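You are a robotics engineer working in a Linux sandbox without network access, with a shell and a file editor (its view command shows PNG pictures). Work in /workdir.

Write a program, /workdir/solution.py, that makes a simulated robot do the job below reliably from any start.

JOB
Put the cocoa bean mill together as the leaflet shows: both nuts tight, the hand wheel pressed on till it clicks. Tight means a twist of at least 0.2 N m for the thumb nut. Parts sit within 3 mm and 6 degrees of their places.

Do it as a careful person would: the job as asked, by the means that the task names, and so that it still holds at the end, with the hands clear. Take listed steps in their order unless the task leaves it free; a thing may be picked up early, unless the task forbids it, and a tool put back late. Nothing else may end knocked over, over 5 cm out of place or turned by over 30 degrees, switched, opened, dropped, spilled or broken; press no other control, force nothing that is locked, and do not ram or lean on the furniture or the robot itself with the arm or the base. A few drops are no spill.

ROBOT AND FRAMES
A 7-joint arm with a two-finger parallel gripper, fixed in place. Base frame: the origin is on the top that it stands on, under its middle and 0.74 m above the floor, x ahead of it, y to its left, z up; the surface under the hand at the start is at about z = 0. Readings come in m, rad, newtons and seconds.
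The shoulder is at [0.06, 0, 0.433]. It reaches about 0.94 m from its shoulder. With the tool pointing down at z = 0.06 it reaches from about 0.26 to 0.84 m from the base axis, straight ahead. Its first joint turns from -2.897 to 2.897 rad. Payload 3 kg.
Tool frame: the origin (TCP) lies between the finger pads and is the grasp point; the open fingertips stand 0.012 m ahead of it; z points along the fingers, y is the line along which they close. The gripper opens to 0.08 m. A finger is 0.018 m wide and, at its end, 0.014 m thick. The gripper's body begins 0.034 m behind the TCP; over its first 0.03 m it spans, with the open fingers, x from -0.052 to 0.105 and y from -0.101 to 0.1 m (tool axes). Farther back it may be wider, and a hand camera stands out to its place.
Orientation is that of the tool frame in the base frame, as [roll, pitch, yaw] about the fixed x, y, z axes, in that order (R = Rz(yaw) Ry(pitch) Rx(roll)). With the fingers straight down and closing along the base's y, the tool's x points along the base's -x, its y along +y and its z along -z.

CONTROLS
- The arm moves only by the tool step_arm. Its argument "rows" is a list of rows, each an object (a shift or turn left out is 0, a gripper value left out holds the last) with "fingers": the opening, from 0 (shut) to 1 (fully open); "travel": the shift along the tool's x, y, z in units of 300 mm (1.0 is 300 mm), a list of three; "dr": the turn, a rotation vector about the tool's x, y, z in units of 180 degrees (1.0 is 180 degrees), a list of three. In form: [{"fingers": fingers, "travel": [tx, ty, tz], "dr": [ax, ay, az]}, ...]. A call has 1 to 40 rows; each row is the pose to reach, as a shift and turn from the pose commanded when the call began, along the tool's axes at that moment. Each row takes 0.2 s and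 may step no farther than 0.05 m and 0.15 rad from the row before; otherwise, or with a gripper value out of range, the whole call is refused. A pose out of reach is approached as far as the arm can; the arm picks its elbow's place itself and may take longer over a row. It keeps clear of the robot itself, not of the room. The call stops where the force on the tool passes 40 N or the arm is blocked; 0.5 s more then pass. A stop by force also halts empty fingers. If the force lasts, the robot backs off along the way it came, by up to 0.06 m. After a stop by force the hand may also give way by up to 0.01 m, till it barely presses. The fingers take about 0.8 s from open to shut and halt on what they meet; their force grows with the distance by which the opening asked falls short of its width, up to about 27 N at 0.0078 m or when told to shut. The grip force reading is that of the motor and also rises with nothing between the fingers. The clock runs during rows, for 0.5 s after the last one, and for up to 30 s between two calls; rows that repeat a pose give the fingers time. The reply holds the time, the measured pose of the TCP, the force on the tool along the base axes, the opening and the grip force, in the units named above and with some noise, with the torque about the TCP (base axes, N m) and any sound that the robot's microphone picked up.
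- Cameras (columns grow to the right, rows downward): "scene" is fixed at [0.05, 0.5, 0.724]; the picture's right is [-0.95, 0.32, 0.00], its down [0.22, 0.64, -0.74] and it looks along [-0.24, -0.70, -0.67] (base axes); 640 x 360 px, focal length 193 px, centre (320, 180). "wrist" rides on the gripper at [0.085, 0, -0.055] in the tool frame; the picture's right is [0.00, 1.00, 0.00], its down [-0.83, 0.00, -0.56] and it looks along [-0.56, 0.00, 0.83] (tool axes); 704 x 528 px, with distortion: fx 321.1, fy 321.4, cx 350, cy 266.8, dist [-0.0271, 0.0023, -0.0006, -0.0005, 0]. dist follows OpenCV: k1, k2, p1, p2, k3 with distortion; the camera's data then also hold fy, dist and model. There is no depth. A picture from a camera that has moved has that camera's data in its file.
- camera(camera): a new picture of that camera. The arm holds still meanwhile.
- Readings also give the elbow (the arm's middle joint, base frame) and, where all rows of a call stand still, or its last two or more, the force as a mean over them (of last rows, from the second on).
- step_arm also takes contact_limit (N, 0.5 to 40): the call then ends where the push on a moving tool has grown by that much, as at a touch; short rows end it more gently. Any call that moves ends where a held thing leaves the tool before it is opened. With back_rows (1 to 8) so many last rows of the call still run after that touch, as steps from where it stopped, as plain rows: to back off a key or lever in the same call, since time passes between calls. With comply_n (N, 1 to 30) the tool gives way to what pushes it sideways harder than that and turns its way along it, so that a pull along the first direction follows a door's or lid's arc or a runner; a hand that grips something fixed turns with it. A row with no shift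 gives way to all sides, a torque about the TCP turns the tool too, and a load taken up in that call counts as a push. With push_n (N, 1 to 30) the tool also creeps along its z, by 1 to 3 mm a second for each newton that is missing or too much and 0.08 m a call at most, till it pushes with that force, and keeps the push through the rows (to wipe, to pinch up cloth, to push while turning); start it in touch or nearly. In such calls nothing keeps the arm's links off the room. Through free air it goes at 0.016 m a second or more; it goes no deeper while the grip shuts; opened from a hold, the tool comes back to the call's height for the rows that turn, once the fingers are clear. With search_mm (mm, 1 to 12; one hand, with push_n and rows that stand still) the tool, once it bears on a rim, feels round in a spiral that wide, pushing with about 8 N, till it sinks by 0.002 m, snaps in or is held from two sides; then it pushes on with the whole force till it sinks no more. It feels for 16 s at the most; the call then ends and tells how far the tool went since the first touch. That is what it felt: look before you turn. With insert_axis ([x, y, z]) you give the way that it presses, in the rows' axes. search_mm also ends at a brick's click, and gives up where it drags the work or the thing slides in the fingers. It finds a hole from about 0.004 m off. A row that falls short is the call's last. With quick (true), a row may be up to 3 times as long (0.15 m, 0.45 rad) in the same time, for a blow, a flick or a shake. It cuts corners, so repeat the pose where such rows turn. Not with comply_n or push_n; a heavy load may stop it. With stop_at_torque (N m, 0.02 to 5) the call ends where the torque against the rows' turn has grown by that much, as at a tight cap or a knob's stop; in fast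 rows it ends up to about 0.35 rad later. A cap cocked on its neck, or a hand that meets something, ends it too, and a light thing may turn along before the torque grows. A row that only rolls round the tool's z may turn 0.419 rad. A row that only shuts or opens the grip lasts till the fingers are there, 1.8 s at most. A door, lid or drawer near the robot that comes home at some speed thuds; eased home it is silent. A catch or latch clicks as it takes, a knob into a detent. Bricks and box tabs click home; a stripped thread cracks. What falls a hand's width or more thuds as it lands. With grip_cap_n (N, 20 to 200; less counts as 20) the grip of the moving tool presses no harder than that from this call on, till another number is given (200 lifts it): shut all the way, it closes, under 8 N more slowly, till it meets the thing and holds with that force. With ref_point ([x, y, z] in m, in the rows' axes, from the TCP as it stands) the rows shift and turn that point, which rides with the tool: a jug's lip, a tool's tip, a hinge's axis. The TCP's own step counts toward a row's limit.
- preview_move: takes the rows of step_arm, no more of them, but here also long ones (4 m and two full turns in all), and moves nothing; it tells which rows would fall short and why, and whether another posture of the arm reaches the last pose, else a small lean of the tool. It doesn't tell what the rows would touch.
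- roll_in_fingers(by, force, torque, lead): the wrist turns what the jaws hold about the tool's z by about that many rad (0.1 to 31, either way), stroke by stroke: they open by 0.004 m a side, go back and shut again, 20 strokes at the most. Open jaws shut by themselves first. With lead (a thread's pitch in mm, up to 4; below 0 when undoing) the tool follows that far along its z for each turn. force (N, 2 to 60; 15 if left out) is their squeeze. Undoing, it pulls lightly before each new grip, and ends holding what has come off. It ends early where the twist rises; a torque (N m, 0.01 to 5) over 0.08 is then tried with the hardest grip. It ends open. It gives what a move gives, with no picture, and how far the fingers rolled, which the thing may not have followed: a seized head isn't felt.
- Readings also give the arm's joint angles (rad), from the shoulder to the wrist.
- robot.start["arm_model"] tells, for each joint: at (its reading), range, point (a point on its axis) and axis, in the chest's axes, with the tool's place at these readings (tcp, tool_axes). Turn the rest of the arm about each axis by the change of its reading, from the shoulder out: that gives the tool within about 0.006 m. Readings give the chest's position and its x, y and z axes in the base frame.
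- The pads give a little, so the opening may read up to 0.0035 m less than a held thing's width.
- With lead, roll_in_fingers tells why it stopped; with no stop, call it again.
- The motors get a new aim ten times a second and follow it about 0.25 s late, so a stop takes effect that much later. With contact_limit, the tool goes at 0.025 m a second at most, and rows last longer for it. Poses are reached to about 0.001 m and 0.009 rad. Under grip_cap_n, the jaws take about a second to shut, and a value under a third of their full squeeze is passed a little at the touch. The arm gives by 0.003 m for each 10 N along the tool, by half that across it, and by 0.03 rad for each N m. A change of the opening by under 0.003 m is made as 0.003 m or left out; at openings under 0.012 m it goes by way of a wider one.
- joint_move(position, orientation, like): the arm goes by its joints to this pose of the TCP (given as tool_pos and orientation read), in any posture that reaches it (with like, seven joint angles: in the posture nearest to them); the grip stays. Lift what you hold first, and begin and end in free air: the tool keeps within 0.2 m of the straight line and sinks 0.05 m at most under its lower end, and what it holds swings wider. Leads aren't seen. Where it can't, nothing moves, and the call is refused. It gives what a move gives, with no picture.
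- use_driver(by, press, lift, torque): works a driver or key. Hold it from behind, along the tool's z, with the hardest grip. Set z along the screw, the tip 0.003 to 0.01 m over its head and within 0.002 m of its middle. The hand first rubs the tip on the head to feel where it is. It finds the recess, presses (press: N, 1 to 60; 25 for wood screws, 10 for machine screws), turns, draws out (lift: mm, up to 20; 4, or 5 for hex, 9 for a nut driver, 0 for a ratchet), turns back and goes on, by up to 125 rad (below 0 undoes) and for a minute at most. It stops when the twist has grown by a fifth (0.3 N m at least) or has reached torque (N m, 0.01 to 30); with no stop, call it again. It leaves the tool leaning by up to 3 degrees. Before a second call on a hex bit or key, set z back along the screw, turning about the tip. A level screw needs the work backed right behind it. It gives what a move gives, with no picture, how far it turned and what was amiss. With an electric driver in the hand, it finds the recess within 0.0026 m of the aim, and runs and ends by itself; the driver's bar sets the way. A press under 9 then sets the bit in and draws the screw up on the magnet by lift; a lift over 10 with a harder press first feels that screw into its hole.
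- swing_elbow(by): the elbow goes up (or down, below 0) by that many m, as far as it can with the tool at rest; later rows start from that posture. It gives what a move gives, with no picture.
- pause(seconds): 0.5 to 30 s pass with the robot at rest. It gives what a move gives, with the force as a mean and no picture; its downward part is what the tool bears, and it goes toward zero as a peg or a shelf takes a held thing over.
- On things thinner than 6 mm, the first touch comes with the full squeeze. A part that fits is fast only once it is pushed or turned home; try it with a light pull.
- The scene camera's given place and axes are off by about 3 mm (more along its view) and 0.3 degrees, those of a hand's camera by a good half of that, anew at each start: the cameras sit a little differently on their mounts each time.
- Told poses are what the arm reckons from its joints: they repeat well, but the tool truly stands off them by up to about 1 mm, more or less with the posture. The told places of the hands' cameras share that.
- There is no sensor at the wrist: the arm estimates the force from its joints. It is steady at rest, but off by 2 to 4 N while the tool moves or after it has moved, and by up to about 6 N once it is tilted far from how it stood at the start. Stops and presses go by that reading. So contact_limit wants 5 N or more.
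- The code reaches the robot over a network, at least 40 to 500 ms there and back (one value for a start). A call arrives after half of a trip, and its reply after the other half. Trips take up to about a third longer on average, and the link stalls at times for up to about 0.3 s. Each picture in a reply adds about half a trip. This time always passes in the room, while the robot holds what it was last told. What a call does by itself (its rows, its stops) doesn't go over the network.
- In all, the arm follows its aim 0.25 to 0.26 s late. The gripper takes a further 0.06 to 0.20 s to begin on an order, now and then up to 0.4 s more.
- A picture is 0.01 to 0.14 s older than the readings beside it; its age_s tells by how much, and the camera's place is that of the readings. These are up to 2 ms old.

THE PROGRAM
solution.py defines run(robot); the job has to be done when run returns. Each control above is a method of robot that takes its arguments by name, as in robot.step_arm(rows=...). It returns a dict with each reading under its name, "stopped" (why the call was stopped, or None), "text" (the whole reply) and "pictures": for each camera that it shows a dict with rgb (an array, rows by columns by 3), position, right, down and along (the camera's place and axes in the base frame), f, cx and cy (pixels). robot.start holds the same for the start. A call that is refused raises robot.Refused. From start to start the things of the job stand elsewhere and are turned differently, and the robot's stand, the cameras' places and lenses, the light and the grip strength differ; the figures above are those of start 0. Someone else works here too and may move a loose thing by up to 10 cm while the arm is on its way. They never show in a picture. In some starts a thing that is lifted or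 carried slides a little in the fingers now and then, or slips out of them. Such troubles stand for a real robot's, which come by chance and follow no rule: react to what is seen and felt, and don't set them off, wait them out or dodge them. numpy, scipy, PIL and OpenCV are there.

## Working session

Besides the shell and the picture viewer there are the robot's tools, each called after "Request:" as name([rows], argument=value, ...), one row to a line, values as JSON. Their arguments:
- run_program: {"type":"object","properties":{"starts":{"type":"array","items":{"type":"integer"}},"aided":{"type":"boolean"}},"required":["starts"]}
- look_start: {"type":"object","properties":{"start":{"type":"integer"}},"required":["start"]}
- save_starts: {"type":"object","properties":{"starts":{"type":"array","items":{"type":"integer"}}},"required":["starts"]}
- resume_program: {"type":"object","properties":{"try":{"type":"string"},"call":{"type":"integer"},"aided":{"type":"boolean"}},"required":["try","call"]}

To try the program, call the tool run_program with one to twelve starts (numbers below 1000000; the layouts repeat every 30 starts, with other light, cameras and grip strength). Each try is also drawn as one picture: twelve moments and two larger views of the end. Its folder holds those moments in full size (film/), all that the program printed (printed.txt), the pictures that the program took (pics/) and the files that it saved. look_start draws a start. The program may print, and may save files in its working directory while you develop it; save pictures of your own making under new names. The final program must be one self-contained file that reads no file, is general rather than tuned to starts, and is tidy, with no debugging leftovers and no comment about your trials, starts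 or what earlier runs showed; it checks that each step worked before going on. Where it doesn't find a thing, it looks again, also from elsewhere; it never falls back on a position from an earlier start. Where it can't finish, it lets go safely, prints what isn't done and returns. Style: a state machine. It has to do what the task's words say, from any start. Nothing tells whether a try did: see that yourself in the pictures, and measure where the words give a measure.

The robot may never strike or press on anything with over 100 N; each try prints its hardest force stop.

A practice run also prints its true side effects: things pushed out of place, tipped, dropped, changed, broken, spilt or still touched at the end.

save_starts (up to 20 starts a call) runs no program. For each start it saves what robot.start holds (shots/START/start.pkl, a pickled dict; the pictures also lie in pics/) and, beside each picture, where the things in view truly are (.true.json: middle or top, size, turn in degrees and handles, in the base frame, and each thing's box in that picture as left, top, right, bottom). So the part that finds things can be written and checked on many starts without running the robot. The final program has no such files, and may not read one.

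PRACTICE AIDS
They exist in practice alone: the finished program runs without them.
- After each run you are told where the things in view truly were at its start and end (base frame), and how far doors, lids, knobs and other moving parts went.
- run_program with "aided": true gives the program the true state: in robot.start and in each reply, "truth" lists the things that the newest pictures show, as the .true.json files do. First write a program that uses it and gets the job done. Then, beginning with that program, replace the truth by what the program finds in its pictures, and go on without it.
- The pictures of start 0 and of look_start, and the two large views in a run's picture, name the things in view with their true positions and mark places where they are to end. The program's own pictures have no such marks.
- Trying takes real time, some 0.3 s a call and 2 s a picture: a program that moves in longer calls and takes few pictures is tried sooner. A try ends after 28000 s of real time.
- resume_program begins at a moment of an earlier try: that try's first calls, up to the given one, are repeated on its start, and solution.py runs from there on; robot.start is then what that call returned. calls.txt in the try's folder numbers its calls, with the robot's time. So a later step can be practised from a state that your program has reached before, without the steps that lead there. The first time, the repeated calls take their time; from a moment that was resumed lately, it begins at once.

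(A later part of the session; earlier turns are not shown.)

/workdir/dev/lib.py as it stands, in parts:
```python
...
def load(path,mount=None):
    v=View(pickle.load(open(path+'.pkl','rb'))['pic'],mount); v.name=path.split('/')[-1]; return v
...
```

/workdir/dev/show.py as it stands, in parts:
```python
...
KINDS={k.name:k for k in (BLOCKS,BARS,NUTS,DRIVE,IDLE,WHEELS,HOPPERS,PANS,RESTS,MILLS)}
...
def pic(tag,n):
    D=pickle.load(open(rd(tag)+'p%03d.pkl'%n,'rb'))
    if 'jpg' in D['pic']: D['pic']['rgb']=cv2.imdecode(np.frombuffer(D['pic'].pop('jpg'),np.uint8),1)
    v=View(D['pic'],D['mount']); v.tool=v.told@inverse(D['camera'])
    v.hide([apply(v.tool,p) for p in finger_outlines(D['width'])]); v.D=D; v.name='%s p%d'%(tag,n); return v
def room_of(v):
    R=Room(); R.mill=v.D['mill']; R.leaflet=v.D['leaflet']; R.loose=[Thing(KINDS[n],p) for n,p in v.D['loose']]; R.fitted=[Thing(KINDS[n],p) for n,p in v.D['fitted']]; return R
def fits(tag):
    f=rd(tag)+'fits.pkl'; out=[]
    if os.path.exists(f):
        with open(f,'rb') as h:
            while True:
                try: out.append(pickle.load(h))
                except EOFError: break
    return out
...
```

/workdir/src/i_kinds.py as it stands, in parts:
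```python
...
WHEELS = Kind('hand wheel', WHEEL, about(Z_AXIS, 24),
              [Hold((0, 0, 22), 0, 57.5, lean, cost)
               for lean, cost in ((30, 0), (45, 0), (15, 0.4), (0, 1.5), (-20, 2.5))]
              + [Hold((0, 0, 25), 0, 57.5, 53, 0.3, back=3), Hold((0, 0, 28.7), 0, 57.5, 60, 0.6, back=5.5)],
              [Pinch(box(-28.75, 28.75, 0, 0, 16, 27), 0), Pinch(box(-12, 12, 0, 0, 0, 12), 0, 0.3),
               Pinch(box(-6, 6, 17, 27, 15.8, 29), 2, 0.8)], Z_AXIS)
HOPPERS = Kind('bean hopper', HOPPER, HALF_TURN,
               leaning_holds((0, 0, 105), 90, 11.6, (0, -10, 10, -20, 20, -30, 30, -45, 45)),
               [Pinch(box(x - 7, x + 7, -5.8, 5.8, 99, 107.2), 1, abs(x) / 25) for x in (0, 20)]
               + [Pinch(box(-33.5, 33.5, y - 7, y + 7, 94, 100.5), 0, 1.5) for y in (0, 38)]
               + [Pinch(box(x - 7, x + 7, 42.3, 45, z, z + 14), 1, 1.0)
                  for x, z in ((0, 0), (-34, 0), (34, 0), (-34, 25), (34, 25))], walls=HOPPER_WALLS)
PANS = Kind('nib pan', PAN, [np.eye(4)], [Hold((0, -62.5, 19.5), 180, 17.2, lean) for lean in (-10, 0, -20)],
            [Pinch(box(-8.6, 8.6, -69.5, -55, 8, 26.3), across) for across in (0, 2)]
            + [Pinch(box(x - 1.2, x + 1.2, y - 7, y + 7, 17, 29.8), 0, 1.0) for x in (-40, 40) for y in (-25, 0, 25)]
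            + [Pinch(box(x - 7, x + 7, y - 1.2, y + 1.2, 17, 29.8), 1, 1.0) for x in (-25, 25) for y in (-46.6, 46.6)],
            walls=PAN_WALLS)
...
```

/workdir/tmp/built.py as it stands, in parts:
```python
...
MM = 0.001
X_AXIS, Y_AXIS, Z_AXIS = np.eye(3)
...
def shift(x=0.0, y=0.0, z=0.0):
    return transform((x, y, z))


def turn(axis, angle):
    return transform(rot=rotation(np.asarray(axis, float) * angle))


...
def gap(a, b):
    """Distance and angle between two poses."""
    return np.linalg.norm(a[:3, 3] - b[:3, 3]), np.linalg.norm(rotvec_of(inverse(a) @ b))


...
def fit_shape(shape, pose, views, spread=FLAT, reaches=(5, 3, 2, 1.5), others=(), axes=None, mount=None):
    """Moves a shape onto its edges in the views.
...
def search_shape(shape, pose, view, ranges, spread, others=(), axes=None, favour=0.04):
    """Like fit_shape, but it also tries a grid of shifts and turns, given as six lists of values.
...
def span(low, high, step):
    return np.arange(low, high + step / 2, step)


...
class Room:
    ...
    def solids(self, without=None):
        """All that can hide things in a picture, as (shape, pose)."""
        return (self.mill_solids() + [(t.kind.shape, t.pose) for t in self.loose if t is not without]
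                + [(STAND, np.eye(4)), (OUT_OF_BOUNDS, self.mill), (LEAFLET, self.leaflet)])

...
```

Request:
run_program(starts=[101,103,113,114,115,116,117,118,119,120,121,122], aided=true)

```text
start 101: the program ran to its end; ended at 1132 s after 455 calls; force stops 0; side effects: none; picture: runs/027_start101/film.png
truly, at the start (base frame, m): brass bearing block middle [0.671, 0.263, 0.009], turned 129.0 degrees; brass bearing block middle [0.271, 0.249, 0.009], turned -130.0 degrees; clamp bar middle [0.345, 0.327, 0.006], turned -61.0 degrees; drive roller middle [0.283, -0.003, 0.027], turned -72.0 degrees; idle roller middle [0.254, 0.058, 0.027], turned -72.0 degrees; bean hopper middle [0.823, 0.423, 0.054], turned -108.0 degrees; nib pan middle [0.599, 0.478, 0.015], turned -84.0 degrees; thumb nut middle [0.449, 0.074, 0.008], turned 4.0 degrees; thumb nut middle [0.377, 0.199, 0.008], turned -104.0 degrees; hand wheel middle [0.534, 0.359, 0.015], turned 108.0 degrees; leaflet middle [0.245, 0.526, 0.133], turned 47.0 degrees
truly, at the end (base frame, m): brass bearing block middle [0.432, 0.246, 0.071], turned 45.0 degrees; clamp bar middle [0.504, 0.318, 0.086], turned -135.0 degrees; brass bearing block middle [0.504, 0.318, 0.071], turned -135.0 degrees; clamp bar middle [0.432, 0.246, 0.086], turned 45.0 degrees; drive roller middle [0.487, 0.275, 0.074], turned -45.0 degrees; idle roller middle [0.455, 0.295, 0.074], turned 135.0 degrees; bean hopper middle [0.468, 0.281, 0.098], turned 45.0 degrees; nib pan middle [0.475, 0.275, 0.021], turned 45.0 degrees; thumb nut middle [0.432, 0.246, 0.099], turned 4.0 degrees; thumb nut middle [0.504, 0.318, 0.099], turned 177.0 degrees; hand wheel middle [0.536, 0.324, 0.074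], turned -45.0 degrees; leaflet middle [0.245, 0.526, 0.133], turned 47.0 degrees; roller rest middle [0.265, 0.025, 0.015], turned 18.0 degrees
[mislay] bean hopper t=904 #339 real 902 the part is not where it was
[mislay] bean hopper t=941 #359 real 939 the part is not where it was
[finish]  t=1132 #455 real 1119

start 103: the program ran to its end; ended at 1022 s after 393 calls; force stops 0; side effects: none; picture: runs/027_start103/film.png
truly, at the start (base frame, m): brass bearing block middle [0.149, 0.583, 0.009], turned 86.0 degrees; clamp bar middle [0.375, 0.195, 0.006], turned -66.0 degrees; brass bearing block middle [0.372, 0.74, 0.009], turned 179.0 degrees; clamp bar middle [0.072, 0.434, 0.006], turned -35.0 degrees; drive roller middle [0.326, 0.59, 0.027], turned -167.0 degrees; idle roller middle [0.388, 0.614, 0.027], turned -167.0 degrees; bean hopper middle [0.433, 0.026, 0.054], turned 105.0 degrees; nib pan middle [0.219, 0.043, 0.015], turned 53.0 degrees; thumb nut middle [0.252, 0.494, 0.008], turned -16.0 degrees; thumb nut middle [0.154, 0.231, 0.008], turned -50.0 degrees; hand wheel middle [0.274, 0.218, 0.015], turned -101.0 degrees
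truly, at the end (base frame, m): brass bearing block middle [0.268, 0.421, 0.071], turned 90.0 degrees; clamp bar middle [0.268, 0.319, 0.086], turned -90.0 degrees; clamp bar middle [0.268, 0.421, 0.086], turned -90.0 degrees; drive roller middle [0.249, 0.362, 0.074], turned -180.0 degrees; idle roller middle [0.286, 0.37, 0.074], turned 180.0 degrees; bean hopper middle [0.268, 0.37, 0.098], turned 90.0 degrees; nib pan middle [0.258, 0.37, 0.021], turned -90.0 degrees; thumb nut middle [0.268, 0.421, 0.099], turned 43.0 degrees; thumb nut middle [0.268, 0.319, 0.099], turned 169.0 degrees; hand wheel middle [0.249, 0.292, 0.074], turned 0.0 degrees; roller rest middle [0.355, 0.606, 0.015], turned -77.0 degrees; leaflet middle [0.574, 0.413, 0.133], turned -88.0 degrees
[set_aside] nib pan t=911 #346 real 898 the way is blocked
[set_aside] nib pan t=911 #346 real 899 the way is blocked
[finish]  t=1022 #393 real 1003

start 113: the program ran to its end; ended at 1223 s after 465 calls; force stops 0; side effects: none; picture: runs/027_start113/film.png
truly, at the start (base frame, m): brass bearing block middle [0.756, -0.47, 0.009], turned -85.0 degrees; clamp bar middle [0.715, -0.05, 0.006], turned -127.0 degrees; brass bearing block middle [0.615, -0.393, 0.009], turned -103.0 degrees; clamp bar middle [0.561, -0.143, 0.006], turned -25.0 degrees; drive roller middle [0.748, -0.246, 0.027], turned 98.0 degrees; idle roller middle [0.765, -0.311, 0.027], turned 98.0 degrees; bean hopper middle [0.232, -0.076, 0.054], turned -97.0 degrees; nib pan middle [0.218, -0.353, 0.015], turned 142.0 degrees; thumb nut middle [0.588, -0.345, 0.008], turned -173.0 degrees; thumb nut middle [0.329, -0.25, 0.008], turned -7.0 degrees; hand wheel middle [0.026, -0.307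, 0.015], turned 42.0 degrees; leaflet middle [0.475, -0.589, 0.133], turned 179.0 degrees
truly, at the end (base frame, m): clamp bar middle [0.419, -0.267, 0.086], turned -180.0 degrees; brass bearing block middle [0.522, -0.268, 0.071], turned 180.0 degrees; clamp bar middle [0.522, -0.267, 0.086], turned 0.0 degrees; drive roller middle [0.462, -0.249, 0.074], turned 90.0 degrees; idle roller middle [0.471, -0.287, 0.074], turned 90.0 degrees; bean hopper middle [0.471, -0.267, 0.098], turned 0.0 degrees; nib pan middle [0.47, -0.258, 0.021], turned -180.0 degrees; thumb nut middle [0.521, -0.268, 0.099], turned 169.0 degrees; thumb nut middle [0.419, -0.268, 0.099], turned -115.0 degrees; hand wheel middle [0.393, -0.249, 0.074], turned 90.0 degrees; roller rest middle [0.761, -0.277, 0.015], turned -172.0 degrees; leaflet middle [0.475, -0.589, 0.133], turned 179.0 degrees
[mislay] left bearing block t=74 #35 real 69 the part slipped from the fingers
[mislay] left bearing block t=106 #53 real 97 the part is not where it was
[mislay] right clamp bar t=470 #243 real 461 the part slipped from the fingers
[finish]  t=1222 #465 real 1151

start 114: the program ran to its end; ended at 916 s after 386 calls; force stops 0; side effects: none; picture: runs/027_start114/film.png
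truly, at the start (base frame, m): brass bearing block middle [0.247, 0.116, 0.009], turned -16.0 degrees; clamp bar middle [0.527, -0.306, 0.006], turned 30.0 degrees; brass bearing block middle [0.385, 0.102, 0.009], turned -25.0 degrees; clamp bar middle [0.432, 0.041, 0.006], turned 16.0 degrees; drive roller middle [0.275, -0.037, 0.027], turned -129.0 degrees; idle roller middle [0.309, 0.02, 0.027], turned -129.0 degrees; bean hopper middle [0.78, -0.338, 0.054], turned 53.0 degrees; nib pan middle [0.698, -0.19, 0.015], turned -106.0 degrees; thumb nut middle [0.395, -0.086, 0.008], turned 84.0 degrees; thumb nut middle [0.646, -0.275, 0.008], turned 134.0 degrees; hand wheel middle [0.601, -0.425, 0.015], turned -143.0 degrees; leaflet middle [0.699, 0.124, 0.133], turned -49.0 degrees; roller rest middle [0.288, -0.006, 0.015], turned -39.0 degrees
truly, at the end (base frame, m): brass bearing block middle [0.565, -0.187, 0.071], turned -46.0 degrees; clamp bar middle [0.493, -0.114, 0.086], turned 135.0 degrees; brass bearing block middle [0.493, -0.114, 0.071], turned 135.0 degrees; clamp bar middle [0.565, -0.186, 0.086], turned -45.0 degrees; drive roller middle [0.522, -0.169, 0.074], turned 45.0 degrees; idle roller middle [0.542, -0.137, 0.074], turned 45.0 degrees; bean hopper middle [0.529, -0.15, 0.098], turned 135.0 degrees; nib pan middle [0.522, -0.157, 0.021], turned -45.0 degrees; thumb nut middle [0.565, -0.186, 0.099], turned 59.0 degrees; thumb nut middle [0.493, -0.114, 0.099], turned 154.0 degrees; hand wheel middle [0.571, -0.219, 0.074], turned 45.0 degrees; roller rest middle [0.288, -0.006, 0.015], turned -39.0 degrees; leaflet middle [0.699, 0.124, 0.133], turned -49.0 degrees
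[finish]  t=916 #386 real 968

start 115: the program ran to its end; ended at 1047 s after 409 calls; force stops 0; side effects: none; picture: runs/027_start115/film.png
truly, at the start (base frame, m): brass bearing block middle [0.509, 0.06, 0.009], turned -29.0 degrees; clamp bar middle [0.557, 0.148, 0.006], turned 56.0 degrees; brass bearing block middle [0.393, 0.078, 0.009], turned 108.0 degrees; clamp bar middle [0.364, 0.324, 0.006], turned 97.0 degrees; drive roller middle [0.216, 0.2, 0.027], turned -104.0 degrees; bean hopper middle [0.845, 0.006, 0.054], turned -107.0 degrees; nib pan middle [0.67, 0.272, 0.015], turned -31.0 degrees; thumb nut middle [0.56, 0.233, 0.008], turned -39.0 degrees; thumb nut middle [0.771, 0.356, 0.008], turned 34.0 degrees; hand wheel middle [0.634, 0.044, 0.015], turned -16.0 degrees
truly, at the end (base frame, m): brass bearing block middle [0.379, 0.168, 0.071], turned -180.0 degrees; clamp bar middle [0.379, 0.168, 0.086], turned 0.0 degrees; brass bearing block middle [0.482, 0.168, 0.071], turned -180.0 degrees; clamp bar middle [0.481, 0.167, 0.086], turned 180.0 degrees; drive roller middle [0.438, 0.149, 0.074], turned 90.0 degrees; idle roller middle [0.43, 0.187, 0.074], turned -90.0 degrees; bean hopper middle [0.43, 0.168, 0.098], turned 0.0 degrees; nib pan middle [0.429, 0.158, 0.021], turned 0.0 degrees; thumb nut middle [0.379, 0.168, 0.099], turned 55.0 degrees; thumb nut middle [0.481, 0.168, 0.099], turned -95.0 degrees; hand wheel middle [0.508, 0.149, 0.074], turned -90.0 degrees; roller rest middle [0.215, 0.233, 0.015], turned -14.0 degrees; leaflet middle [0.413, 0.5, 0.133], turned -1.0 degrees
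[finish]  t=1046 #409 real 1039

start 116: the program ran to its end; ended at 942 s after 398 calls; force stops 0; side effects: none; picture: runs/027_start116/film.png
truly, at the start (base frame, m): brass bearing block middle [0.354, -0.172, 0.009], turned 77.0 degrees; clamp bar middle [0.611, -0.396, 0.006], turned 87.0 degrees; brass bearing block middle [0.442, -0.325, 0.009], turned -148.0 degrees; clamp bar middle [0.506, -0.077, 0.006], turned 58.0 degrees; idle roller middle [0.342, -0.004, 0.027], turned -171.0 degrees; bean hopper middle [0.632, -0.558, 0.054], turned -26.0 degrees; nib pan middle [0.812, -0.388, 0.015], turned 166.0 degrees; thumb nut middle [0.522, -0.41, 0.008], turned -76.0 degrees; thumb nut middle [0.631, -0.331, 0.008], turned -150.0 degrees; hand wheel middle [0.607, -0.161, 0.015], turned 152.0 degrees; roller rest middle [0.309, -0.009, 0.015], turned -81.0 degrees; leaflet middle [0.682, 0.055, 0.133], turned -40.0 degrees
truly, at the end (base frame, m): brass bearing block middle [0.492, -0.184, 0.071], turned 135.0 degrees; clamp bar middle [0.564, -0.257, 0.086], turned 134.0 degrees; brass bearing block middle [0.565, -0.257, 0.071], turned 135.0 degrees; clamp bar middle [0.492, -0.184, 0.086], turned -45.0 degrees; drive roller middle [0.521, -0.24, 0.074], turned 45.0 degrees; idle roller middle [0.542, -0.206, 0.074], turned -135.0 degrees; bean hopper middle [0.529, -0.22, 0.098], turned 135.0 degrees; nib pan middle [0.521, -0.228, 0.021], turned -45.0 degrees; thumb nut middle [0.493, -0.184, 0.099], turned -75.0 degrees; thumb nut middle [0.565, -0.257, 0.099], turned -171.0 degrees; hand wheel middle [0.57, -0.289, 0.074], turned -135.0 degrees; leaflet middle [0.682, 0.055, 0.133], turned -40.0 degrees;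 roller rest middle [0.309, -0.009, 0.015], turned -81.0 degrees
[finish]  t=942 #398 real 1011

start 117: the program ran to its end; ended at 1033 s after 394 calls; force stops 0; side effects: none; picture: runs/027_start117/film.png
truly, at the start (base frame, m): brass bearing block middle [0.303, -0.024, 0.009], turned 7.0 degrees; clamp bar middle [0.499, 0.23, 0.006], turned 12.0 degrees; brass bearing block middle [0.807, 0.371, 0.009], turned -112.0 degrees; clamp bar middle [0.491, -0.054, 0.006], turned -175.0 degrees; drive roller middle [0.668, 0.227, 0.027], turned 120.0 degrees; idle roller middle [0.709, 0.174, 0.027], turned 120.0 degrees; bean hopper middle [0.278, -0.307, 0.054], turned -3.0 degrees; nib pan middle [0.346, -0.15, 0.015], turned 99.0 degrees; thumb nut middle [0.424, 0.265, 0.008], turned 88.0 degrees; hand wheel middle [0.332, 0.152, 0.015], turned -172.0 degrees
truly, at the end (base frame, m): brass bearing block middle [0.487, 0.109, 0.071], turned 45.0 degrees; clamp bar middle [0.487, 0.108, 0.086], turned 45.0 degrees; brass bearing block middle [0.415, 0.036, 0.071], turned -135.0 degrees; clamp bar middle [0.415, 0.036, 0.086], turned 45.0 degrees; drive roller middle [0.432, 0.079, 0.074], turned 135.0 degrees; idle roller middle [0.464, 0.059, 0.074], turned 135.0 degrees; bean hopper middle [0.451, 0.072, 0.098], turned 45.0 degrees; nib pan middle [0.444, 0.079, 0.021], turned -135.0 degrees; thumb nut middle [0.487, 0.108, 0.099], turned 52.0 degrees; thumb nut middle [0.415, 0.036, 0.099], turned -173.0 degrees; hand wheel middle [0.383, 0.03, 0.074], turned 135.0 degrees; roller rest middle [0.692, 0.204, 0.015], turned -150.0 degrees; leaflet middle [0.649, -0.145, 0.133], turned -139.0 degrees
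[finish]  t=1033 #394 real 1004

start 118: the program ran to its end; ended at 1028 s after 437 calls; force stops 0; side effects: none; picture: runs/027_start118/film.png
truly, at the start (base frame, m): brass bearing block middle [0.4, -0.246, 0.009], turned -1.0 degrees; clamp bar middle [0.613, -0.141, 0.006], turned 179.0 degrees; brass bearing block middle [0.267, -0.14, 0.009], turned 70.0 degrees; clamp bar middle [0.499, -0.394, 0.006], turned 105.0 degrees; idle roller middle [0.347, 0.084, 0.027], turned -154.0 degrees; bean hopper middle [0.697, -0.533, 0.054], turned 45.0 degrees; nib pan middle [0.699, -0.297, 0.015], turned -46.0 degrees; thumb nut middle [0.751, -0.379, 0.008], turned -155.0 degrees; thumb nut middle [0.456, -0.306, 0.008], turned 73.0 degrees; hand wheel middle [0.602, -0.473, 0.015], turned 176.0 degrees; roller rest middle [0.317, 0.068, 0.015], turned -64.0 degrees; leaflet middle [0.805, -0.086, 0.133], turned -36.0 degrees
truly, at the end (base frame, m): brass bearing block middle [0.565, -0.257, 0.071], turned 135.0 degrees; clamp bar middle [0.565, -0.257, 0.086], turned 135.0 degrees; brass bearing block middle [0.493, -0.184, 0.071], turned 135.0 degrees; clamp bar middle [0.493, -0.184, 0.086], turned 135.0 degrees; drive roller middle [0.522, -0.24, 0.074], turned 45.0 degrees; idle roller middle [0.542, -0.207, 0.074], turned 45.0 degrees; bean hopper middle [0.529, -0.22, 0.098], turned 135.0 degrees; nib pan middle [0.522, -0.227, 0.021], turned -45.0 degrees; thumb nut middle [0.565, -0.257, 0.099], turned 106.0 degrees; thumb nut middle [0.493, -0.184, 0.099], turned 42.0 degrees; hand wheel middle [0.571, -0.289, 0.074], turned 45.0 degrees; leaflet middle [0.805, -0.086, 0.133], turned -36.0 degrees
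[finish]  t=1028 #437 real 1038

start 119: the program ran to its end; ended at 986 s after 406 calls; force stops 0; side effects: none; picture: runs/027_start119/film.png
truly, at the start (base frame, m): brass bearing block middle [0.145, -0.423, 0.009], turned -99.0 degrees; clamp bar middle [0.17, -0.297, 0.006], turned 177.0 degrees; brass bearing block middle [0.357, -0.559, 0.009], turned -7.0 degrees; clamp bar middle [0.32, -0.303, 0.006], turned 14.0 degrees; drive roller middle [0.238, -0.127, 0.027], turned -171.0 degrees; idle roller middle [0.301, -0.108, 0.027], turned -171.0 degrees; bean hopper middle [0.3, -0.839, 0.054], turned -135.0 degrees; nib pan middle [0.239, -0.7, 0.015], turned -98.0 degrees; thumb nut middle [0.412, -0.51, 0.008], turned 16.0 degrees; thumb nut middle [0.089, -0.75, 0.008], turned -126.0 degrees; hand wheel middle [0.118, -0.636, 0.015], turned 27.0 degrees
truly, at the end (base frame, m): brass bearing block middle [0.268, -0.429, 0.071], turned 90.0 degrees; clamp bar middle [0.267, -0.531, 0.086], turned -90.0 degrees; brass bearing block middle [0.268, -0.531, 0.071], turned 90.0 degrees; clamp bar middle [0.268, -0.429, 0.086], turned 90.0 degrees; drive roller middle [0.249, -0.488, 0.074], turned 0.0 degrees; idle roller middle [0.287, -0.479, 0.074], turned 0.0 degrees; bean hopper middle [0.268, -0.48, 0.098], turned 90.0 degrees; nib pan middle [0.258, -0.48, 0.021], turned -90.0 degrees; thumb nut middle [0.268, -0.429, 0.099], turned -40.0 degrees; thumb nut middle [0.268, -0.531, 0.099], turned -124.0 degrees; hand wheel middle [0.249, -0.558, 0.074], turned 0.0 degrees; roller rest middle [0.268, -0.113, 0.015], turned -81.0 degrees; leaflet middle [0.605, -0.55, 0.133], turned -90.0 degrees
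[mislay] right bearing block t=116 #64 real 132 the part slipped from the fingers
[mislay] nib pan t=892 #358 real 914 the part is not where it was
[finish]  t=985 #406 real 1002

start 120: the program ran to its end; ended at 1016 s after 417 calls; force stops 0; side effects: none; picture: runs/027_start120/film.png
truly, at the start (base frame, m): brass bearing block middle [0.352, -0.122, 0.009], turned -173.0 degrees; clamp bar middle [0.54, 0.017, 0.006], turned 151.0 degrees; brass bearing block middle [0.271, -0.062, 0.009], turned 96.0 degrees; clamp bar middle [0.491, -0.257, 0.006], turned -115.0 degrees; drive roller middle [0.275, 0.079, 0.027], turned -113.0 degrees; idle roller middle [0.292, 0.144, 0.027], turned -113.0 degrees; bean hopper middle [0.728, -0.461, 0.054], turned 165.0 degrees; nib pan middle [0.76, -0.239, 0.015], turned 35.0 degrees; thumb nut middle [0.639, -0.114, 0.008], turned 38.0 degrees; thumb nut middle [0.566, -0.035, 0.008], turned -17.0 degrees; hand wheel middle [0.638, -0.284, 0.015], turned 40.0 degrees; leaflet middle [0.631, 0.169, 0.133], turned -40.0 degrees; roller rest middle [0.279, 0.112, 0.015], turned -23.0 degrees
truly, at the end (base frame, m): brass bearing block middle [0.53, -0.151, 0.071], turned -45.0 degrees; clamp bar middle [0.457, -0.078, 0.086], turned -45.0 degrees; brass bearing block middle [0.457, -0.078, 0.071], turned 135.0 degrees; clamp bar middle [0.53, -0.15, 0.086], turned -45.0 degrees; drive roller middle [0.486, -0.134, 0.074], turned 45.0 degrees; idle roller middle [0.507, -0.101, 0.074], turned 45.0 degrees; bean hopper middle [0.493, -0.114, 0.098], turned -45.0 degrees; nib pan middle [0.487, -0.122, 0.021], turned -45.0 degrees; thumb nut middle [0.458, -0.078, 0.099], turned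 13.0 degrees; thumb nut middle [0.53, -0.151, 0.099], turned 1.0 degrees; hand wheel middle [0.535, -0.183, 0.074], turned -135.0 degrees; leaflet middle [0.631, 0.169, 0.133], turned -40.0 degrees; roller rest middle [0.279, 0.112, 0.015], turned -23.0 degrees
[mislay] bean hopper t=830 #322 real 868 the part is not where it was
[finish]  t=1016 #417 real 1041

start 121: the program ran to its end; ended at 972 s after 380 calls; force stops 0; side effects: none; picture: runs/027_start121/film.png
truly, at the start (base frame, m): brass bearing block middle [0.574, 0.059, 0.009], turned -38.0 degrees; clamp bar middle [0.487, -0.03, 0.006], turned 63.0 degrees; brass bearing block middle [0.376, 0.316, 0.009], turned -49.0 degrees; clamp bar middle [0.284, 0.318, 0.006], turned -144.0 degrees; drive roller middle [0.309, -0.045, 0.027], turned -24.0 degrees; idle roller middle [0.245, -0.026, 0.027], turned -24.0 degrees; bean hopper middle [0.812, 0.42, 0.054], turned 32.0 degrees; nib pan middle [0.476, 0.428, 0.015], turned -52.0 degrees; thumb nut middle [0.351, 0.143, 0.008], turned 47.0 degrees; thumb nut middle [0.597, 0.246, 0.008], turned -32.0 degrees; hand wheel middle [0.554, 0.169, 0.015], turned -14.0 degrees; roller rest middle [0.276, -0.04, 0.015], turned 66.0 degrees
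truly, at the end (base frame, m): brass bearing block middle [0.432, 0.245, 0.071], turned -135.0 degrees; clamp bar middle [0.432, 0.246, 0.086], turned 45.0 degrees; brass bearing block middle [0.504, 0.318, 0.071], turned -135.0 degrees; clamp bar middle [0.504, 0.318, 0.086], turned 45.0 degrees; drive roller middle [0.487, 0.274, 0.074], turned -45.0 degrees; idle roller middle [0.455, 0.294, 0.074], turned 135.0 degrees; bean hopper middle [0.468, 0.282, 0.098], turned -135.0 degrees; nib pan middle [0.474, 0.274, 0.021], turned 45.0 degrees; thumb nut middle [0.504, 0.318, 0.099], turned 39.0 degrees; thumb nut middle [0.432, 0.246, 0.099], turned -108.0 degrees; hand wheel middle [0.536, 0.324, 0.074], turned 135.0 degrees; leaflet middle [0.243, 0.51, 0.133], turned 41.0 degrees
[finish]  t=972 #380 real 992

start 122: the program ran to its end; ended at 996 s after 416 calls; force stops 0; side effects: none; picture: runs/027_start122/film.png
truly, at the start (base frame, m): brass bearing block middle [0.468, 0.097, 0.009], turned 88.0 degrees; clamp bar middle [0.527, 0.039, 0.006], turned -72.0 degrees; brass bearing block middle [0.292, -0.106, 0.009], turned 93.0 degrees; clamp bar middle [0.187, 0.172, 0.006], turned -12.0 degrees; drive roller middle [0.262, 0.055, 0.027], turned -54.0 degrees; idle roller middle [0.216, 0.103, 0.027], turned -54.0 degrees; bean hopper middle [0.715, 0.477, 0.054], turned 74.0 degrees; nib pan middle [0.555, 0.322, 0.015], turned -101.0 degrees; thumb nut middle [0.671, 0.206, 0.008], turned 141.0 degrees; thumb nut middle [0.478, 0.418, 0.008], turned -85.0 degrees; hand wheel middle [0.525, 0.172, 0.015], turned 12.0 degrees; roller rest middle [0.236, 0.075, 0.015], turned 36.0 degrees; leaflet middle [0.185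, 0.44, 0.133], turned 45.0 degrees
truly, at the end (base frame, m): brass bearing block middle [0.434, 0.247, 0.071], turned 45.0 degrees; clamp bar middle [0.361, 0.175, 0.086], turned -135.0 degrees; brass bearing block middle [0.362, 0.175, 0.071], turned -135.0 degrees; clamp bar middle [0.433, 0.247, 0.086], turned 45.0 degrees; drive roller middle [0.417, 0.204, 0.074], turned -45.0 degrees; idle roller middle [0.384, 0.224, 0.074], turned -45.0 degrees; bean hopper middle [0.397, 0.21, 0.098], turned -135.0 degrees; nib pan middle [0.405, 0.205, 0.021], turned 45.0 degrees; thumb nut middle [0.433, 0.247, 0.099], turned 70.0 degrees; thumb nut middle [0.361, 0.175, 0.099], turned -147.0 degrees; hand wheel middle [0.466, 0.253, 0.074], turned -45.0 degrees; roller rest middle [0.236, 0.076, 0.015], turned 36.0 degrees; leaflet middle [0.185, 0.44, 0.133], turned 45.0 degrees
[mislay] right thumb nut t=575 #263 real 611 the part is not where it was
[finish]  t=996 #416 real 1025
```

```bash
cd /workdir && awk '/^\[choose\] nib pan/{f=1} f' runs/027_start103/log.txt | cut -c1-210 | head -70
```

```text
[choose] nib pan t=887 #334 real 876 
   plan nib pan at [320.5 -57.7   0. ] tilt 0 w17 o29 lean 20 cost 3.2 -> mill [   0.  -119.5   27.6] lean 20 cost 2.9
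[approach] nib pan t=887 #334 real 876 
   #335 step_arm  -> [  0.   -0.  230.1] F[-0.3 -0.2 -1.7] w28.8 
   #336 joint_move  -> [126.4 149.7 186.2] F[-0.2  0.8 -0.7] w28.8 
   #337 joint_move  -> [363.8   0.4 144.8] F[-0.1  0.2 -1.1] w28.8 
   #338 pause  -> [363.7   0.7 144.7] F[ 0.   0.3 -1. ] w28.8 
   p066 see_thing 0.63 n474 at [320. -58.   0.] moved [-0.5 -0.3  0. ] rot [ 0.  0. -0.]
   #340 step_arm {'contact_limit': 10} -> [363.4   0.3  47.4] F[-0.1 -0.2 -0.9] w28.8 
   #341 pause  -> [363.4   0.2  47.4] F[ 0.  -0.2 -0.6] w28.8 
   p067 see_thing 0.52 n285 at [319.9 -60.8   0. ] moved [-0.1 -2.8  0. ] rot [0.  0.  1.7]
[pick] nib pan t=902 #342 real 888 
   #343 step_arm {'contact_limit': 8} -> [356.1  -9.7  19.5] F[ 0.1 -0.6 -0.6] w28.8 
   #344 step_arm  -> [356.2  -9.5  19.7] F[-0.2 -0.4 -0.5] w17.9 
[carry] nib pan t=908 #344 real 891 
   #345 step_arm  -> [361.5  -1.8  48.1] F[ 0.1  0.1 -3. ] w17.9 
   #346 step_arm  -> [362.7  -0.7 144.8] F[ 0.6  0.3 -2.7] w17.9 
[set_aside] nib pan t=911 #346 real 898 the way is blocked
[carry] nib pan t=911 #346 real 898 
[set_aside] nib pan t=911 #346 real 899 the way is blocked
[carry] nib pan t=911 #346 real 899 
   #347 step_arm  -> [363.7   1.1 143.6] F[ 0.   0.7 -2.3] w17.9 
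   #348 step_arm {'contact_limit': 10} -> [362.   -0.9  47.8] F[-0.3  0.7 -0.8] w17.9 
[set_down] nib pan t=920 #348 real 909 
   #349 pause  -> [361.9  -1.   47.7] F[-0.4  0.6 -0.7] w17.9 
   p068 see_held 0.60 n232 at [-51.2   0.3  38.9] moved [ 1.2  0.3 -0.8] rot [-0.2 -0.5 -0. ]
   #351 step_arm {'contact_limit': 6} -> [356.2  -9.2  19.5] F[-0.1  0.7  0.5] w17.9 
   #352 step_arm  -> [356.4  -9.   19.5] F[-0.7  0.5 -1.2] w25.0 
   #353 step_arm  -> [361.5  -1.7  46.5] F[-0.8  0.6 -0.7] w25.0 
   #354 step_arm  -> [361.5  -1.  144.6] F[-0.1  1.3 -1.3] w25.0 
[choose] nib pan t=930 #354 real 920 
   plan nib pan at [321.4 -59.6   0. ] tilt 0 w17 o29 lean 10 cost 3.0 -> mill [   0.  -119.5   27.6] lean 10 cost 3.6
[approach] nib pan t=930 #354 real 921 
   #355 step_arm  -> [361.6  -1.  144.4] F[-0.1  1.4 -1.3] w29.1 
   #356 joint_move  -> [351.8  67.8 144.8] F[ 0.6  1.  -0.6] w29.1 
   #357 pause  -> [351.8  67.8 144.7] F[ 0.6  0.9 -0.4] w29.1 
   p069 see_thing 0.60 n412 at [321.  -59.7   0. ] moved [-0.4 -0.1  0. ] rot [ 0.  -0.  -0.3]
   #359 step_arm {'contact_limit': 10} -> [356.8  -8.4  49.4] F[-0.2  1.1 -0.7] w29.1 
   #360 pause  -> [356.7  -8.4  49.6] F[-0.1  1.2 -0.7] w29.1 
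   p070 see_thing 0.44 n346 at [320.1 -59.5   0. ] moved [-0.9  0.2  0. ] rot [ 0. -0. -1.]
[pick] nib pan t=942 #361 real 930 
   #362 step_arm {'contact_limit': 8} -> [356.5  -9.4  19.6] F[-0.2 -0.2  0. ] w29.1 
   #363 step_arm  -> [356.4  -9.3  19.5] F[-0.5 -0.3 -0.2] w17.9 
[carry] nib pan t=948 #363 real 933 
   #364 step_arm  -> [356.1  -9.   49.2] F[-0.9  0.5 -3.1] w17.9 
   #365 step_arm  -> [353.4  67.6 144.6] F[-1.1  0.4 -2.8] w17.9 
   #366 step_arm  -> [353.8  67.3 184.7] F[-0.3  0.4 -2.9] w17.9 
   #367 joint_move  -> [352.9  67.6 184.9] F[-1.  -0.5 -2.6] w17.9 
   #368 step_arm  -> [ 42.9  65.2 232.9] F[-0.1  0.4 -1.7] w17.9 
   #369 step_arm  -> [   1.  -179.9  234.2] F[ 1.   1.  -2.5] w17.9 
   #370 joint_move  -> [  -0.3 -179.9  234.6] F[ 0.5  0.3 -1.5] w17.9 
   #371 step_arm  -> [   0.2 -179.1  144.5] F[ 0.4  0.4 -2.4] w17.9 
   #372 step_arm {'contact_limit': 10} -> [   0.5 -180.4   26.9] F[-0.2  1.3 -1.2] w17.9 
[level] nib pan t=970 #372 real 959 
   #373 step_arm {'contact_limit': 6} -> [  -0.3 -179.2   20.3] F[ 0.3  0.6 -1.1] w17.9 
   #374 step_arm  -> [  -0.4 -179.1   20.1] F[ 0.4 -0.3  0. ] w22.1 
   #375 step_arm {'contact_limit': 10} -> [  -0.4 -179.1   20.1] F[-0.1  0.1 -0.3] w22.1 
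   #376 step_arm  -> [  -0.2 -179.1   20. ] F[0.  0.7 0.2] w17.9 
   #377 step_arm {'contact_limit': 10} -> [   0.4 -180.5   27.2] F[ 0.   0.5 -1.9] w17.9 
[insert] nib pan t=977 #377 real 966 
   #378 step_arm {'contact_limit': 10} -> [  -0.  -118.1   27.6] F[-0.9  0.8 -0.7] w17.9 
   depth left 56.6
[leave_halfway] nib pan t=984 #378 real 974 
   #379 step_arm  -> [  -0.  -118.1   27.5] F[-0.9  0.9  0.3] w22.1 
   #380 step_arm  -> [   0.4 -179.    28.2] F[ 2.4  0.5 -0.4] w22.1 
   #381 step_arm  -> [   0.3 -178.8  144.5] F[ 0.1  0.4 -1.5] w22.1 
[push_home] nib pan t=989 #381 real 977 
   #382 step_arm  -> [   0.  -178.8  144.2] F[ 0.3  0.4 -1.6] w0.0 
   #383 joint_move  -> [-160.4 -216.5  766.9] F[-0.6  1.5  0.4] w0.0 
   #384 joint_move  -> [-281.1 -187.2  482. ] F[-1.7  0.9  0.1] w0.0 
```

```bash
cd /workdir && for r in 101 119 120 122 113; do echo == $r; grep -B1 -A0 -E "^\[mislay\]" runs/027_start$r/log.txt | grep -v '^--' | cut -c1-170;  grep -E "found" runs/027_start$r/log.txt; done; awk '/^\[choose\] bean/{f=1} f' runs/027_start101/log.txt | grep -E "plan|see_" | cut -c1-170
```

```text
== 101
   p065 see_thing 0.24 n1239 at [ 350.9 -151.5    0. ] moved [ 0.7 -0.4  0. ] rot [0. 0. 0.]
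[mislay] bean hopper t=904 #339 real 902 the part is not where it was
   p071 see_thing 0.23 n1242 at [ 350.9 -151.6    0. ] moved [ 0.7 -0.4  0. ] rot [0. 0. 0.]
[mislay] bean hopper t=941 #359 real 939 the part is not where it was
   found bean hopper at [ 351.7 -151.1   70.9] up [0.0, 0.0, 1.0]
   found bean hopper at [ 351.5 -151.2   70.9] up [0.0, 0.0, 1.0]
== 119
   #64 step_arm  -> [109.9  84.4  47.9] F[1.2 0.  0.8] w21.1 
[mislay] right bearing block t=116 #64 real 132 the part slipped from the fingers
   p070 see_thing 0.35 n340 at [221.7 -18.5   0. ] moved [0.6 0.8 0. ] rot [ 0.   0.  -0.2]
[mislay] nib pan t=892 #358 real 914 the part is not where it was
   found bearing block at [79.7 88.4  8. ] up [0.0, 0.0, 1.0]
   found nib pan at [221.3 -20.8  15. ] up [0.0, 0.0, 1.0]
== 120
   p061 see_thing 0.32 n1008 at [409.4 -77.    0. ] moved [-0.7  0.1  0. ] rot [0.  0.  0.3]
[mislay] bean hopper t=830 #322 real 868 the part is not where it was
   found bean hopper at [410.8 -77.9  70.9] up [0.0, 0.0, 1.0]
== 122
   #184 step_arm  -> [-179.1 -258.   145.6] F[ 2.  -0.3 -2.3] w73.7 
[mislay] right clamp bar t=300 #184 real 355 
   p053 see_thing 0.00 n130 at [ 190.8 -196.7    0. ] moved [0. 0. 0.] rot [0. 0. 0.]
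[mislay] right thumb nut t=575 #263 real 611 the part is not where it was
   found clamp bar at [-180.5 -262.7    6. ] up [0.0, 0.0, 1.0]
   found thumb nut at [ 147.8 -163.8    8.8] up [0.0, 0.0, 1.0]
== 113
   #35 step_arm  -> [-145.5  125.6   48.2] F[ 0.6 -1.3  0.2] w21.0 
[mislay] left bearing block t=74 #35 real 69 the part slipped from the fingers
   p015 see_thing 0.17 n239 at [-169.2  128.3    0. ] moved [-3.3 -2.   0. ] rot [0.  0.  1.4]
[mislay] left bearing block t=106 #53 real 97 the part is not where it was
   #114 step_arm  -> [-101.7 -298.8  147. ] F[ 1.6 -0.9  1.3] w74.2 
[mislay] right bearing block t=231 #114 real 223 
   #243 step_arm  -> [-243.9 -218.4   45.7] F[ 0.8 -0.1  0.5] w21.0 
[mislay] right clamp bar t=470 #243 real 461 the part slipped from the fingers
   found bearing block at [-285.8  202.2    8. ] up [0.0, 0.0, 1.0]
   found bearing block at [-143.5  139.7    8. ] up [0.0, 0.0, 1.0]
   found bearing block at [-100.1 -300.5    8. ] up [0.0, 0.0, 1.0]
   found clamp bar at [-242.4 -213.1    6. ] up [0.0, 0.0, 1.0]
   plan bean hopper at [ 350.6 -150.9    0. ] tilt 0 w12 o29 lean 40 cost 3.6 -> PARK [-177.7 -242.3  106.9] lean 40 cost 2.0
   p064 see_thing 0.74 n301 at [ 350.2 -151.2    0. ] moved [-0.5 -0.2  0. ] rot [ 0.   0.  -0.1]
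   p065 see_thing 0.24 n1239 at [ 350.9 -151.5    0. ] moved [ 0.7 -0.4  0. ] rot [0. 0. 0.]
   plan bean hopper at [ 351.7 -151.1    0. ] tilt 0 w12 o29 lean 40 cost 3.6 -> PARK [-177.7 -242.3  106.9] lean 40 cost 2.0
   p070 see_thing 0.76 n294 at [ 350.3 -151.2    0. ] moved [-1.4 -0.   0. ] rot [ 0.  0. -0.]
   p071 see_thing 0.23 n1242 at [ 350.9 -151.6    0. ] moved [ 0.7 -0.4  0. ] rot [0. 0. 0.]
   plan bean hopper at [ 351.5 -151.2    0. ] tilt 0 w12 o29 lean 40 cost 3.6 -> PARK [-177.7 -242.3  106.9] lean 40 cost 2.0
   p076 see_thing 0.77 n300 at [ 350.4 -151.3    0. ] moved [-1.2 -0.1  0. ] rot [ 0.   0.  -0.1]
   p077 see_thing 0.25 n1236 at [ 350.4 -151.     0. ] moved [0.  0.3 0. ] rot [0.  0.  0.1]
   p078 see_held 0.45 n996 at [66.3 -0.2 84.4] moved [-0.5 -0.2  1.3] rot [ 0.7 -0.4  0.6]
   plan bean hopper at [-179.1 -240.5    0. ] tilt 0 w12 o24 lean 0 cost 0.1 -> mill [  0.   0. 149.] lean 0 cost 0.1
   p079 see_thing 0.68 n628 at [-180.7 -240.2    0. ] moved [-1.6  0.3  0. ] rot [ 0. -0.  0.]
   p080 see_thing 0.59 n915 at [-180.2 -239.9    0. ] moved [0.5 0.3 0. ] rot [-0.   0.  -0.2]
   p081 see_held 0.71 n1005 at [ -0.1   0.  104.9] moved [-0.4  0.   0.3] rot [ 0.  -0.2 -0. ]
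   p081 see_mill 0.63 n510 at [ 0.   0.2 -0. ] moved [ 0.   0.2 -0. ] rot [ 0.   0.1 -0.1]
   p082 see_held 0.70 n1006 at [ -0.1  -0.  104.9] moved [ 0. -0.  0.] rot [0. 0. 0.]
   p082 see_mill 0.63 n525 at [ 0.3  0.2 -0. ] moved [ 0.3 -0.  -0. ] rot [ 0.  0. -0.]
   p083 see_mill 0.52 n510 at [ 0.2 -0.  -0.2] moved [-0.1 -0.2 -0.2] rot [-0.   0.  -0.1]
   p083 see_on_mill 0.73 n888 at [ 0.2 -0.  43.7] moved [-0.1  0.  -0.1] rot [-0.1  0.1 -0.1]
   plan nib pan at [239.2  38.9   0. ] tilt 0 w17 o29 lean 0 cost 1.3 -> mill [  -0.  -119.5   27.6] lean 0 cost 0.2
   p084 see_thing 0.65 n442 at [239.3  39.5   0. ] moved [0.1 0.5 0. ] rot [0. 0. 0.]
   p085 see_thing 0.39 n351 at [239.2  39.5   0. ] moved [-0.1 -0.   0. ] rot [ 0.   0.  -0.3]
   p086 see_mill 0.60 n702 at [ 0.2  0.2 -0.2] moved [ 0.2  0.2 -0.2] rot [0. 0. 0.]
   p086 see_on_mill 0.56 n150 at [-0.1  2.3  5.7] moved [-0.2  1.   0.3] rot [0.3 0.4 0.2]
```

```bash
cd /workdir/dev && export OMP_NUM_THREADS=1 OPENBLAS_NUM_THREADS=1 && cat > negs.py <<'E'
from show import *
rng=np.random.default_rng(int(sys.argv[1])); out=[]
for d in sorted(glob.glob('/workdir/runs/%s_*'%sys.argv[2])):
    tag=d.split('/')[-1].replace('start','')
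    for n,k,pose,who in fits(tag):
        if who!='see_thing': continue
        kind=KINDS[k]
        if kind not in (PANS,HOPPERS,WHEELS) and rng.random()<0.6: continue
        v=pic(tag,n); R=room_of(v)
        me=min(R.loose,key=lambda t:gap(t.pose,pose)[0]+(t.kind is not kind))
        ranges = span(-0.004, 0.004, MM), span(-0.004, 0.004, MM), [0], [0], [0], span(-0.06, 0.06, 0.03)
        for j in range(4):
            a=rng.uniform(0,6.28); r=rng.uniform(0.008,0.04)*(j>0); yaw=rng.normal()*0.3*(j==3)
            P=shift(r*np.cos(a),r*np.sin(a))@shift(*pose[:3,3])@turn(Z_AXIS,yaw)@shift(*-pose[:3,3])@pose
            f=search_shape(kind.shape,P,v,ranges,(0.002,0.002,0,0,0,0.03),R.solids(me))
            g=fit_shape(kind.shape,f.pose,[v],(0.001,0.001,0.0006,0.003,0.003,0.01),(5,3,2,1.5),R.solids(me))
            h=fit_shape(kind.shape,f.pose,[v],(0.001,0.001,0,0,0,0.01),(3,),R.solids(me))
            out.append((k,j,gap(f.pose,pose)[0],f.score,f.samples,tag,n,g.score,h.score,g.pose[2,3]-f.pose[2,3]))
pickle.dump(out,open('/workdir/tmp/negs%s.pkl'%sys.argv[1],'wb'))
E
(timeout 570 python3 negs.py 1 025 & timeout 570 python3 negs.py 2 027; wait); python3 - <<'E'
import pickle,numpy as np
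np.set_printoptions(precision=2,suppress=True,linewidth=200)
o=pickle.load(open('/workdir/tmp/negs1.pkl','rb'))+pickle.load(open('/workdir/tmp/negs2.pkl','rb'))
for k in sorted({r[0] for r in o}):
    pos=[r for r in o if r[0]==k and r[1]==0 and r[4]>30 and r[3]>0.19]
    neg=[r for r in o if r[0]==k and r[2]>0.004 and r[4]>30]
    print(k,len(pos),len(neg),'dz',np.percentile([r[9]*1000 for r in pos],[0,10,50,90,100]))
    for name,i in (('flat',3),('free',7),('wide',8)):
        print('  ',name,'pos',np.sort([r[i] for r in pos])[:8],'neg',np.percentile([r[i] for r in neg],[50,75,90,97]))
E
```

```text
bean hopper 76 215 dz [-1.27 -0.88 -0.5  -0.16  0.4 ]
   flat pos [0.23 0.23 0.25 0.33 0.37 0.37 0.38 0.42] neg [0.1  0.18 0.28 0.36]
   free pos [0.48 0.49 0.49 0.51 0.56 0.58 0.6  0.6 ] neg [0.1  0.2  0.29 0.4 ]
   wide pos [0.34 0.36 0.39 0.51 0.52 0.56 0.61 0.63] neg [0.15 0.25 0.36 0.43]
bearing block 57 175 dz [-0.34 -0.06  0.18  0.47  0.64]
   flat pos [0.55 0.55 0.56 0.57 0.58 0.59 0.59 0.61] neg [0.15 0.26 0.33 0.43]
   free pos [0.54 0.57 0.58 0.59 0.59 0.62 0.62 0.63] neg [0.15 0.26 0.34 0.43]
   wide pos [0.59 0.6  0.65 0.66 0.67 0.67 0.68 0.69] neg [0.21 0.34 0.4  0.51]
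clamp bar 54 157 dz [-0.63 -0.22 -0.1   0.06  0.16]
   flat pos [0.64 0.65 0.66 0.67 0.69 0.7  0.74 0.74] neg [0.23 0.4  0.5  0.58]
   free pos [0.66 0.67 0.67 0.72 0.73 0.74 0.75 0.78] neg [0.22 0.39 0.5  0.58]
   wide pos [0.69 0.76 0.77 0.79 0.79 0.8  0.81 0.81] neg [0.26 0.43 0.52 0.6 ]
drive roller 12 34 dz [-0.09 -0.02  0.14  0.25  0.34]
   flat pos [0.62 0.65 0.67 0.7  0.71 0.72 0.75 0.77] neg [0.26 0.33 0.34 0.4 ]
   free pos [0.61 0.65 0.66 0.7  0.71 0.71 0.75 0.77] neg [0.24 0.32 0.34 0.37]
   wide pos [0.66 0.75 0.75 0.76 0.78 0.78 0.82 0.83] neg [0.32 0.43 0.47 0.5 ]
hand wheel 50 133 dz [-0.42 -0.1   0.06  0.27  0.7 ]
   flat pos [0.43 0.51 0.54 0.55 0.56 0.6  0.6  0.63] neg [0.02 0.03 0.08 0.11]
   free pos [0.58 0.59 0.62 0.63 0.63 0.64 0.65 0.68] neg [0.02 0.03 0.08 0.13]
   wide pos [0.63 0.65 0.66 0.68 0.69 0.7  0.7  0.7 ] neg [0.03 0.05 0.12 0.18]
idle roller 23 68 dz [-0.41 -0.1   0.05  0.2   0.29]
   flat pos [0.67 0.69 0.72 0.72 0.73 0.74 0.74 0.76] neg [0.22 0.29 0.34 0.41]
   free pos [0.68 0.69 0.73 0.73 0.74 0.76 0.76 0.77] neg [0.22 0.29 0.35 0.44]
   wide pos [0.74 0.77 0.78 0.79 0.8  0.81 0.83 0.84] neg [0.29 0.39 0.47 0.54]
nib pan 82 236 dz [-0.8  -0.55 -0.24  0.06  0.34]
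   flat pos [0.37 0.37 0.39 0.41 0.42 0.43 0.44 0.44] neg [0.14 0.23 0.31 0.4 ]
   free pos [0.31 0.36 0.39 0.45 0.46 0.46 0.46 0.47] neg [0.14 0.24 0.34 0.41]
   wide pos [0.48 0.53 0.58 0.59 0.59 0.6  0.6  0.6 ] neg [0.2  0.31 0.41 0.48]
thumb nut 43 129 dz [-0.06 -0.02  0.07  0.2   0.29]
   flat pos [0.57 0.73 0.73 0.73 0.75 0.77 0.8  0.8 ] neg [0.07 0.11 0.17 0.22]
   free pos [0.55 0.73 0.74 0.74 0.75 0.77 0.8  0.81] neg [0.07 0.11 0.17 0.22]
   wide pos [0.76 0.78 0.78 0.78 0.78 0.83 0.84 0.84] neg [0.1  0.15 0.26 0.28]
```

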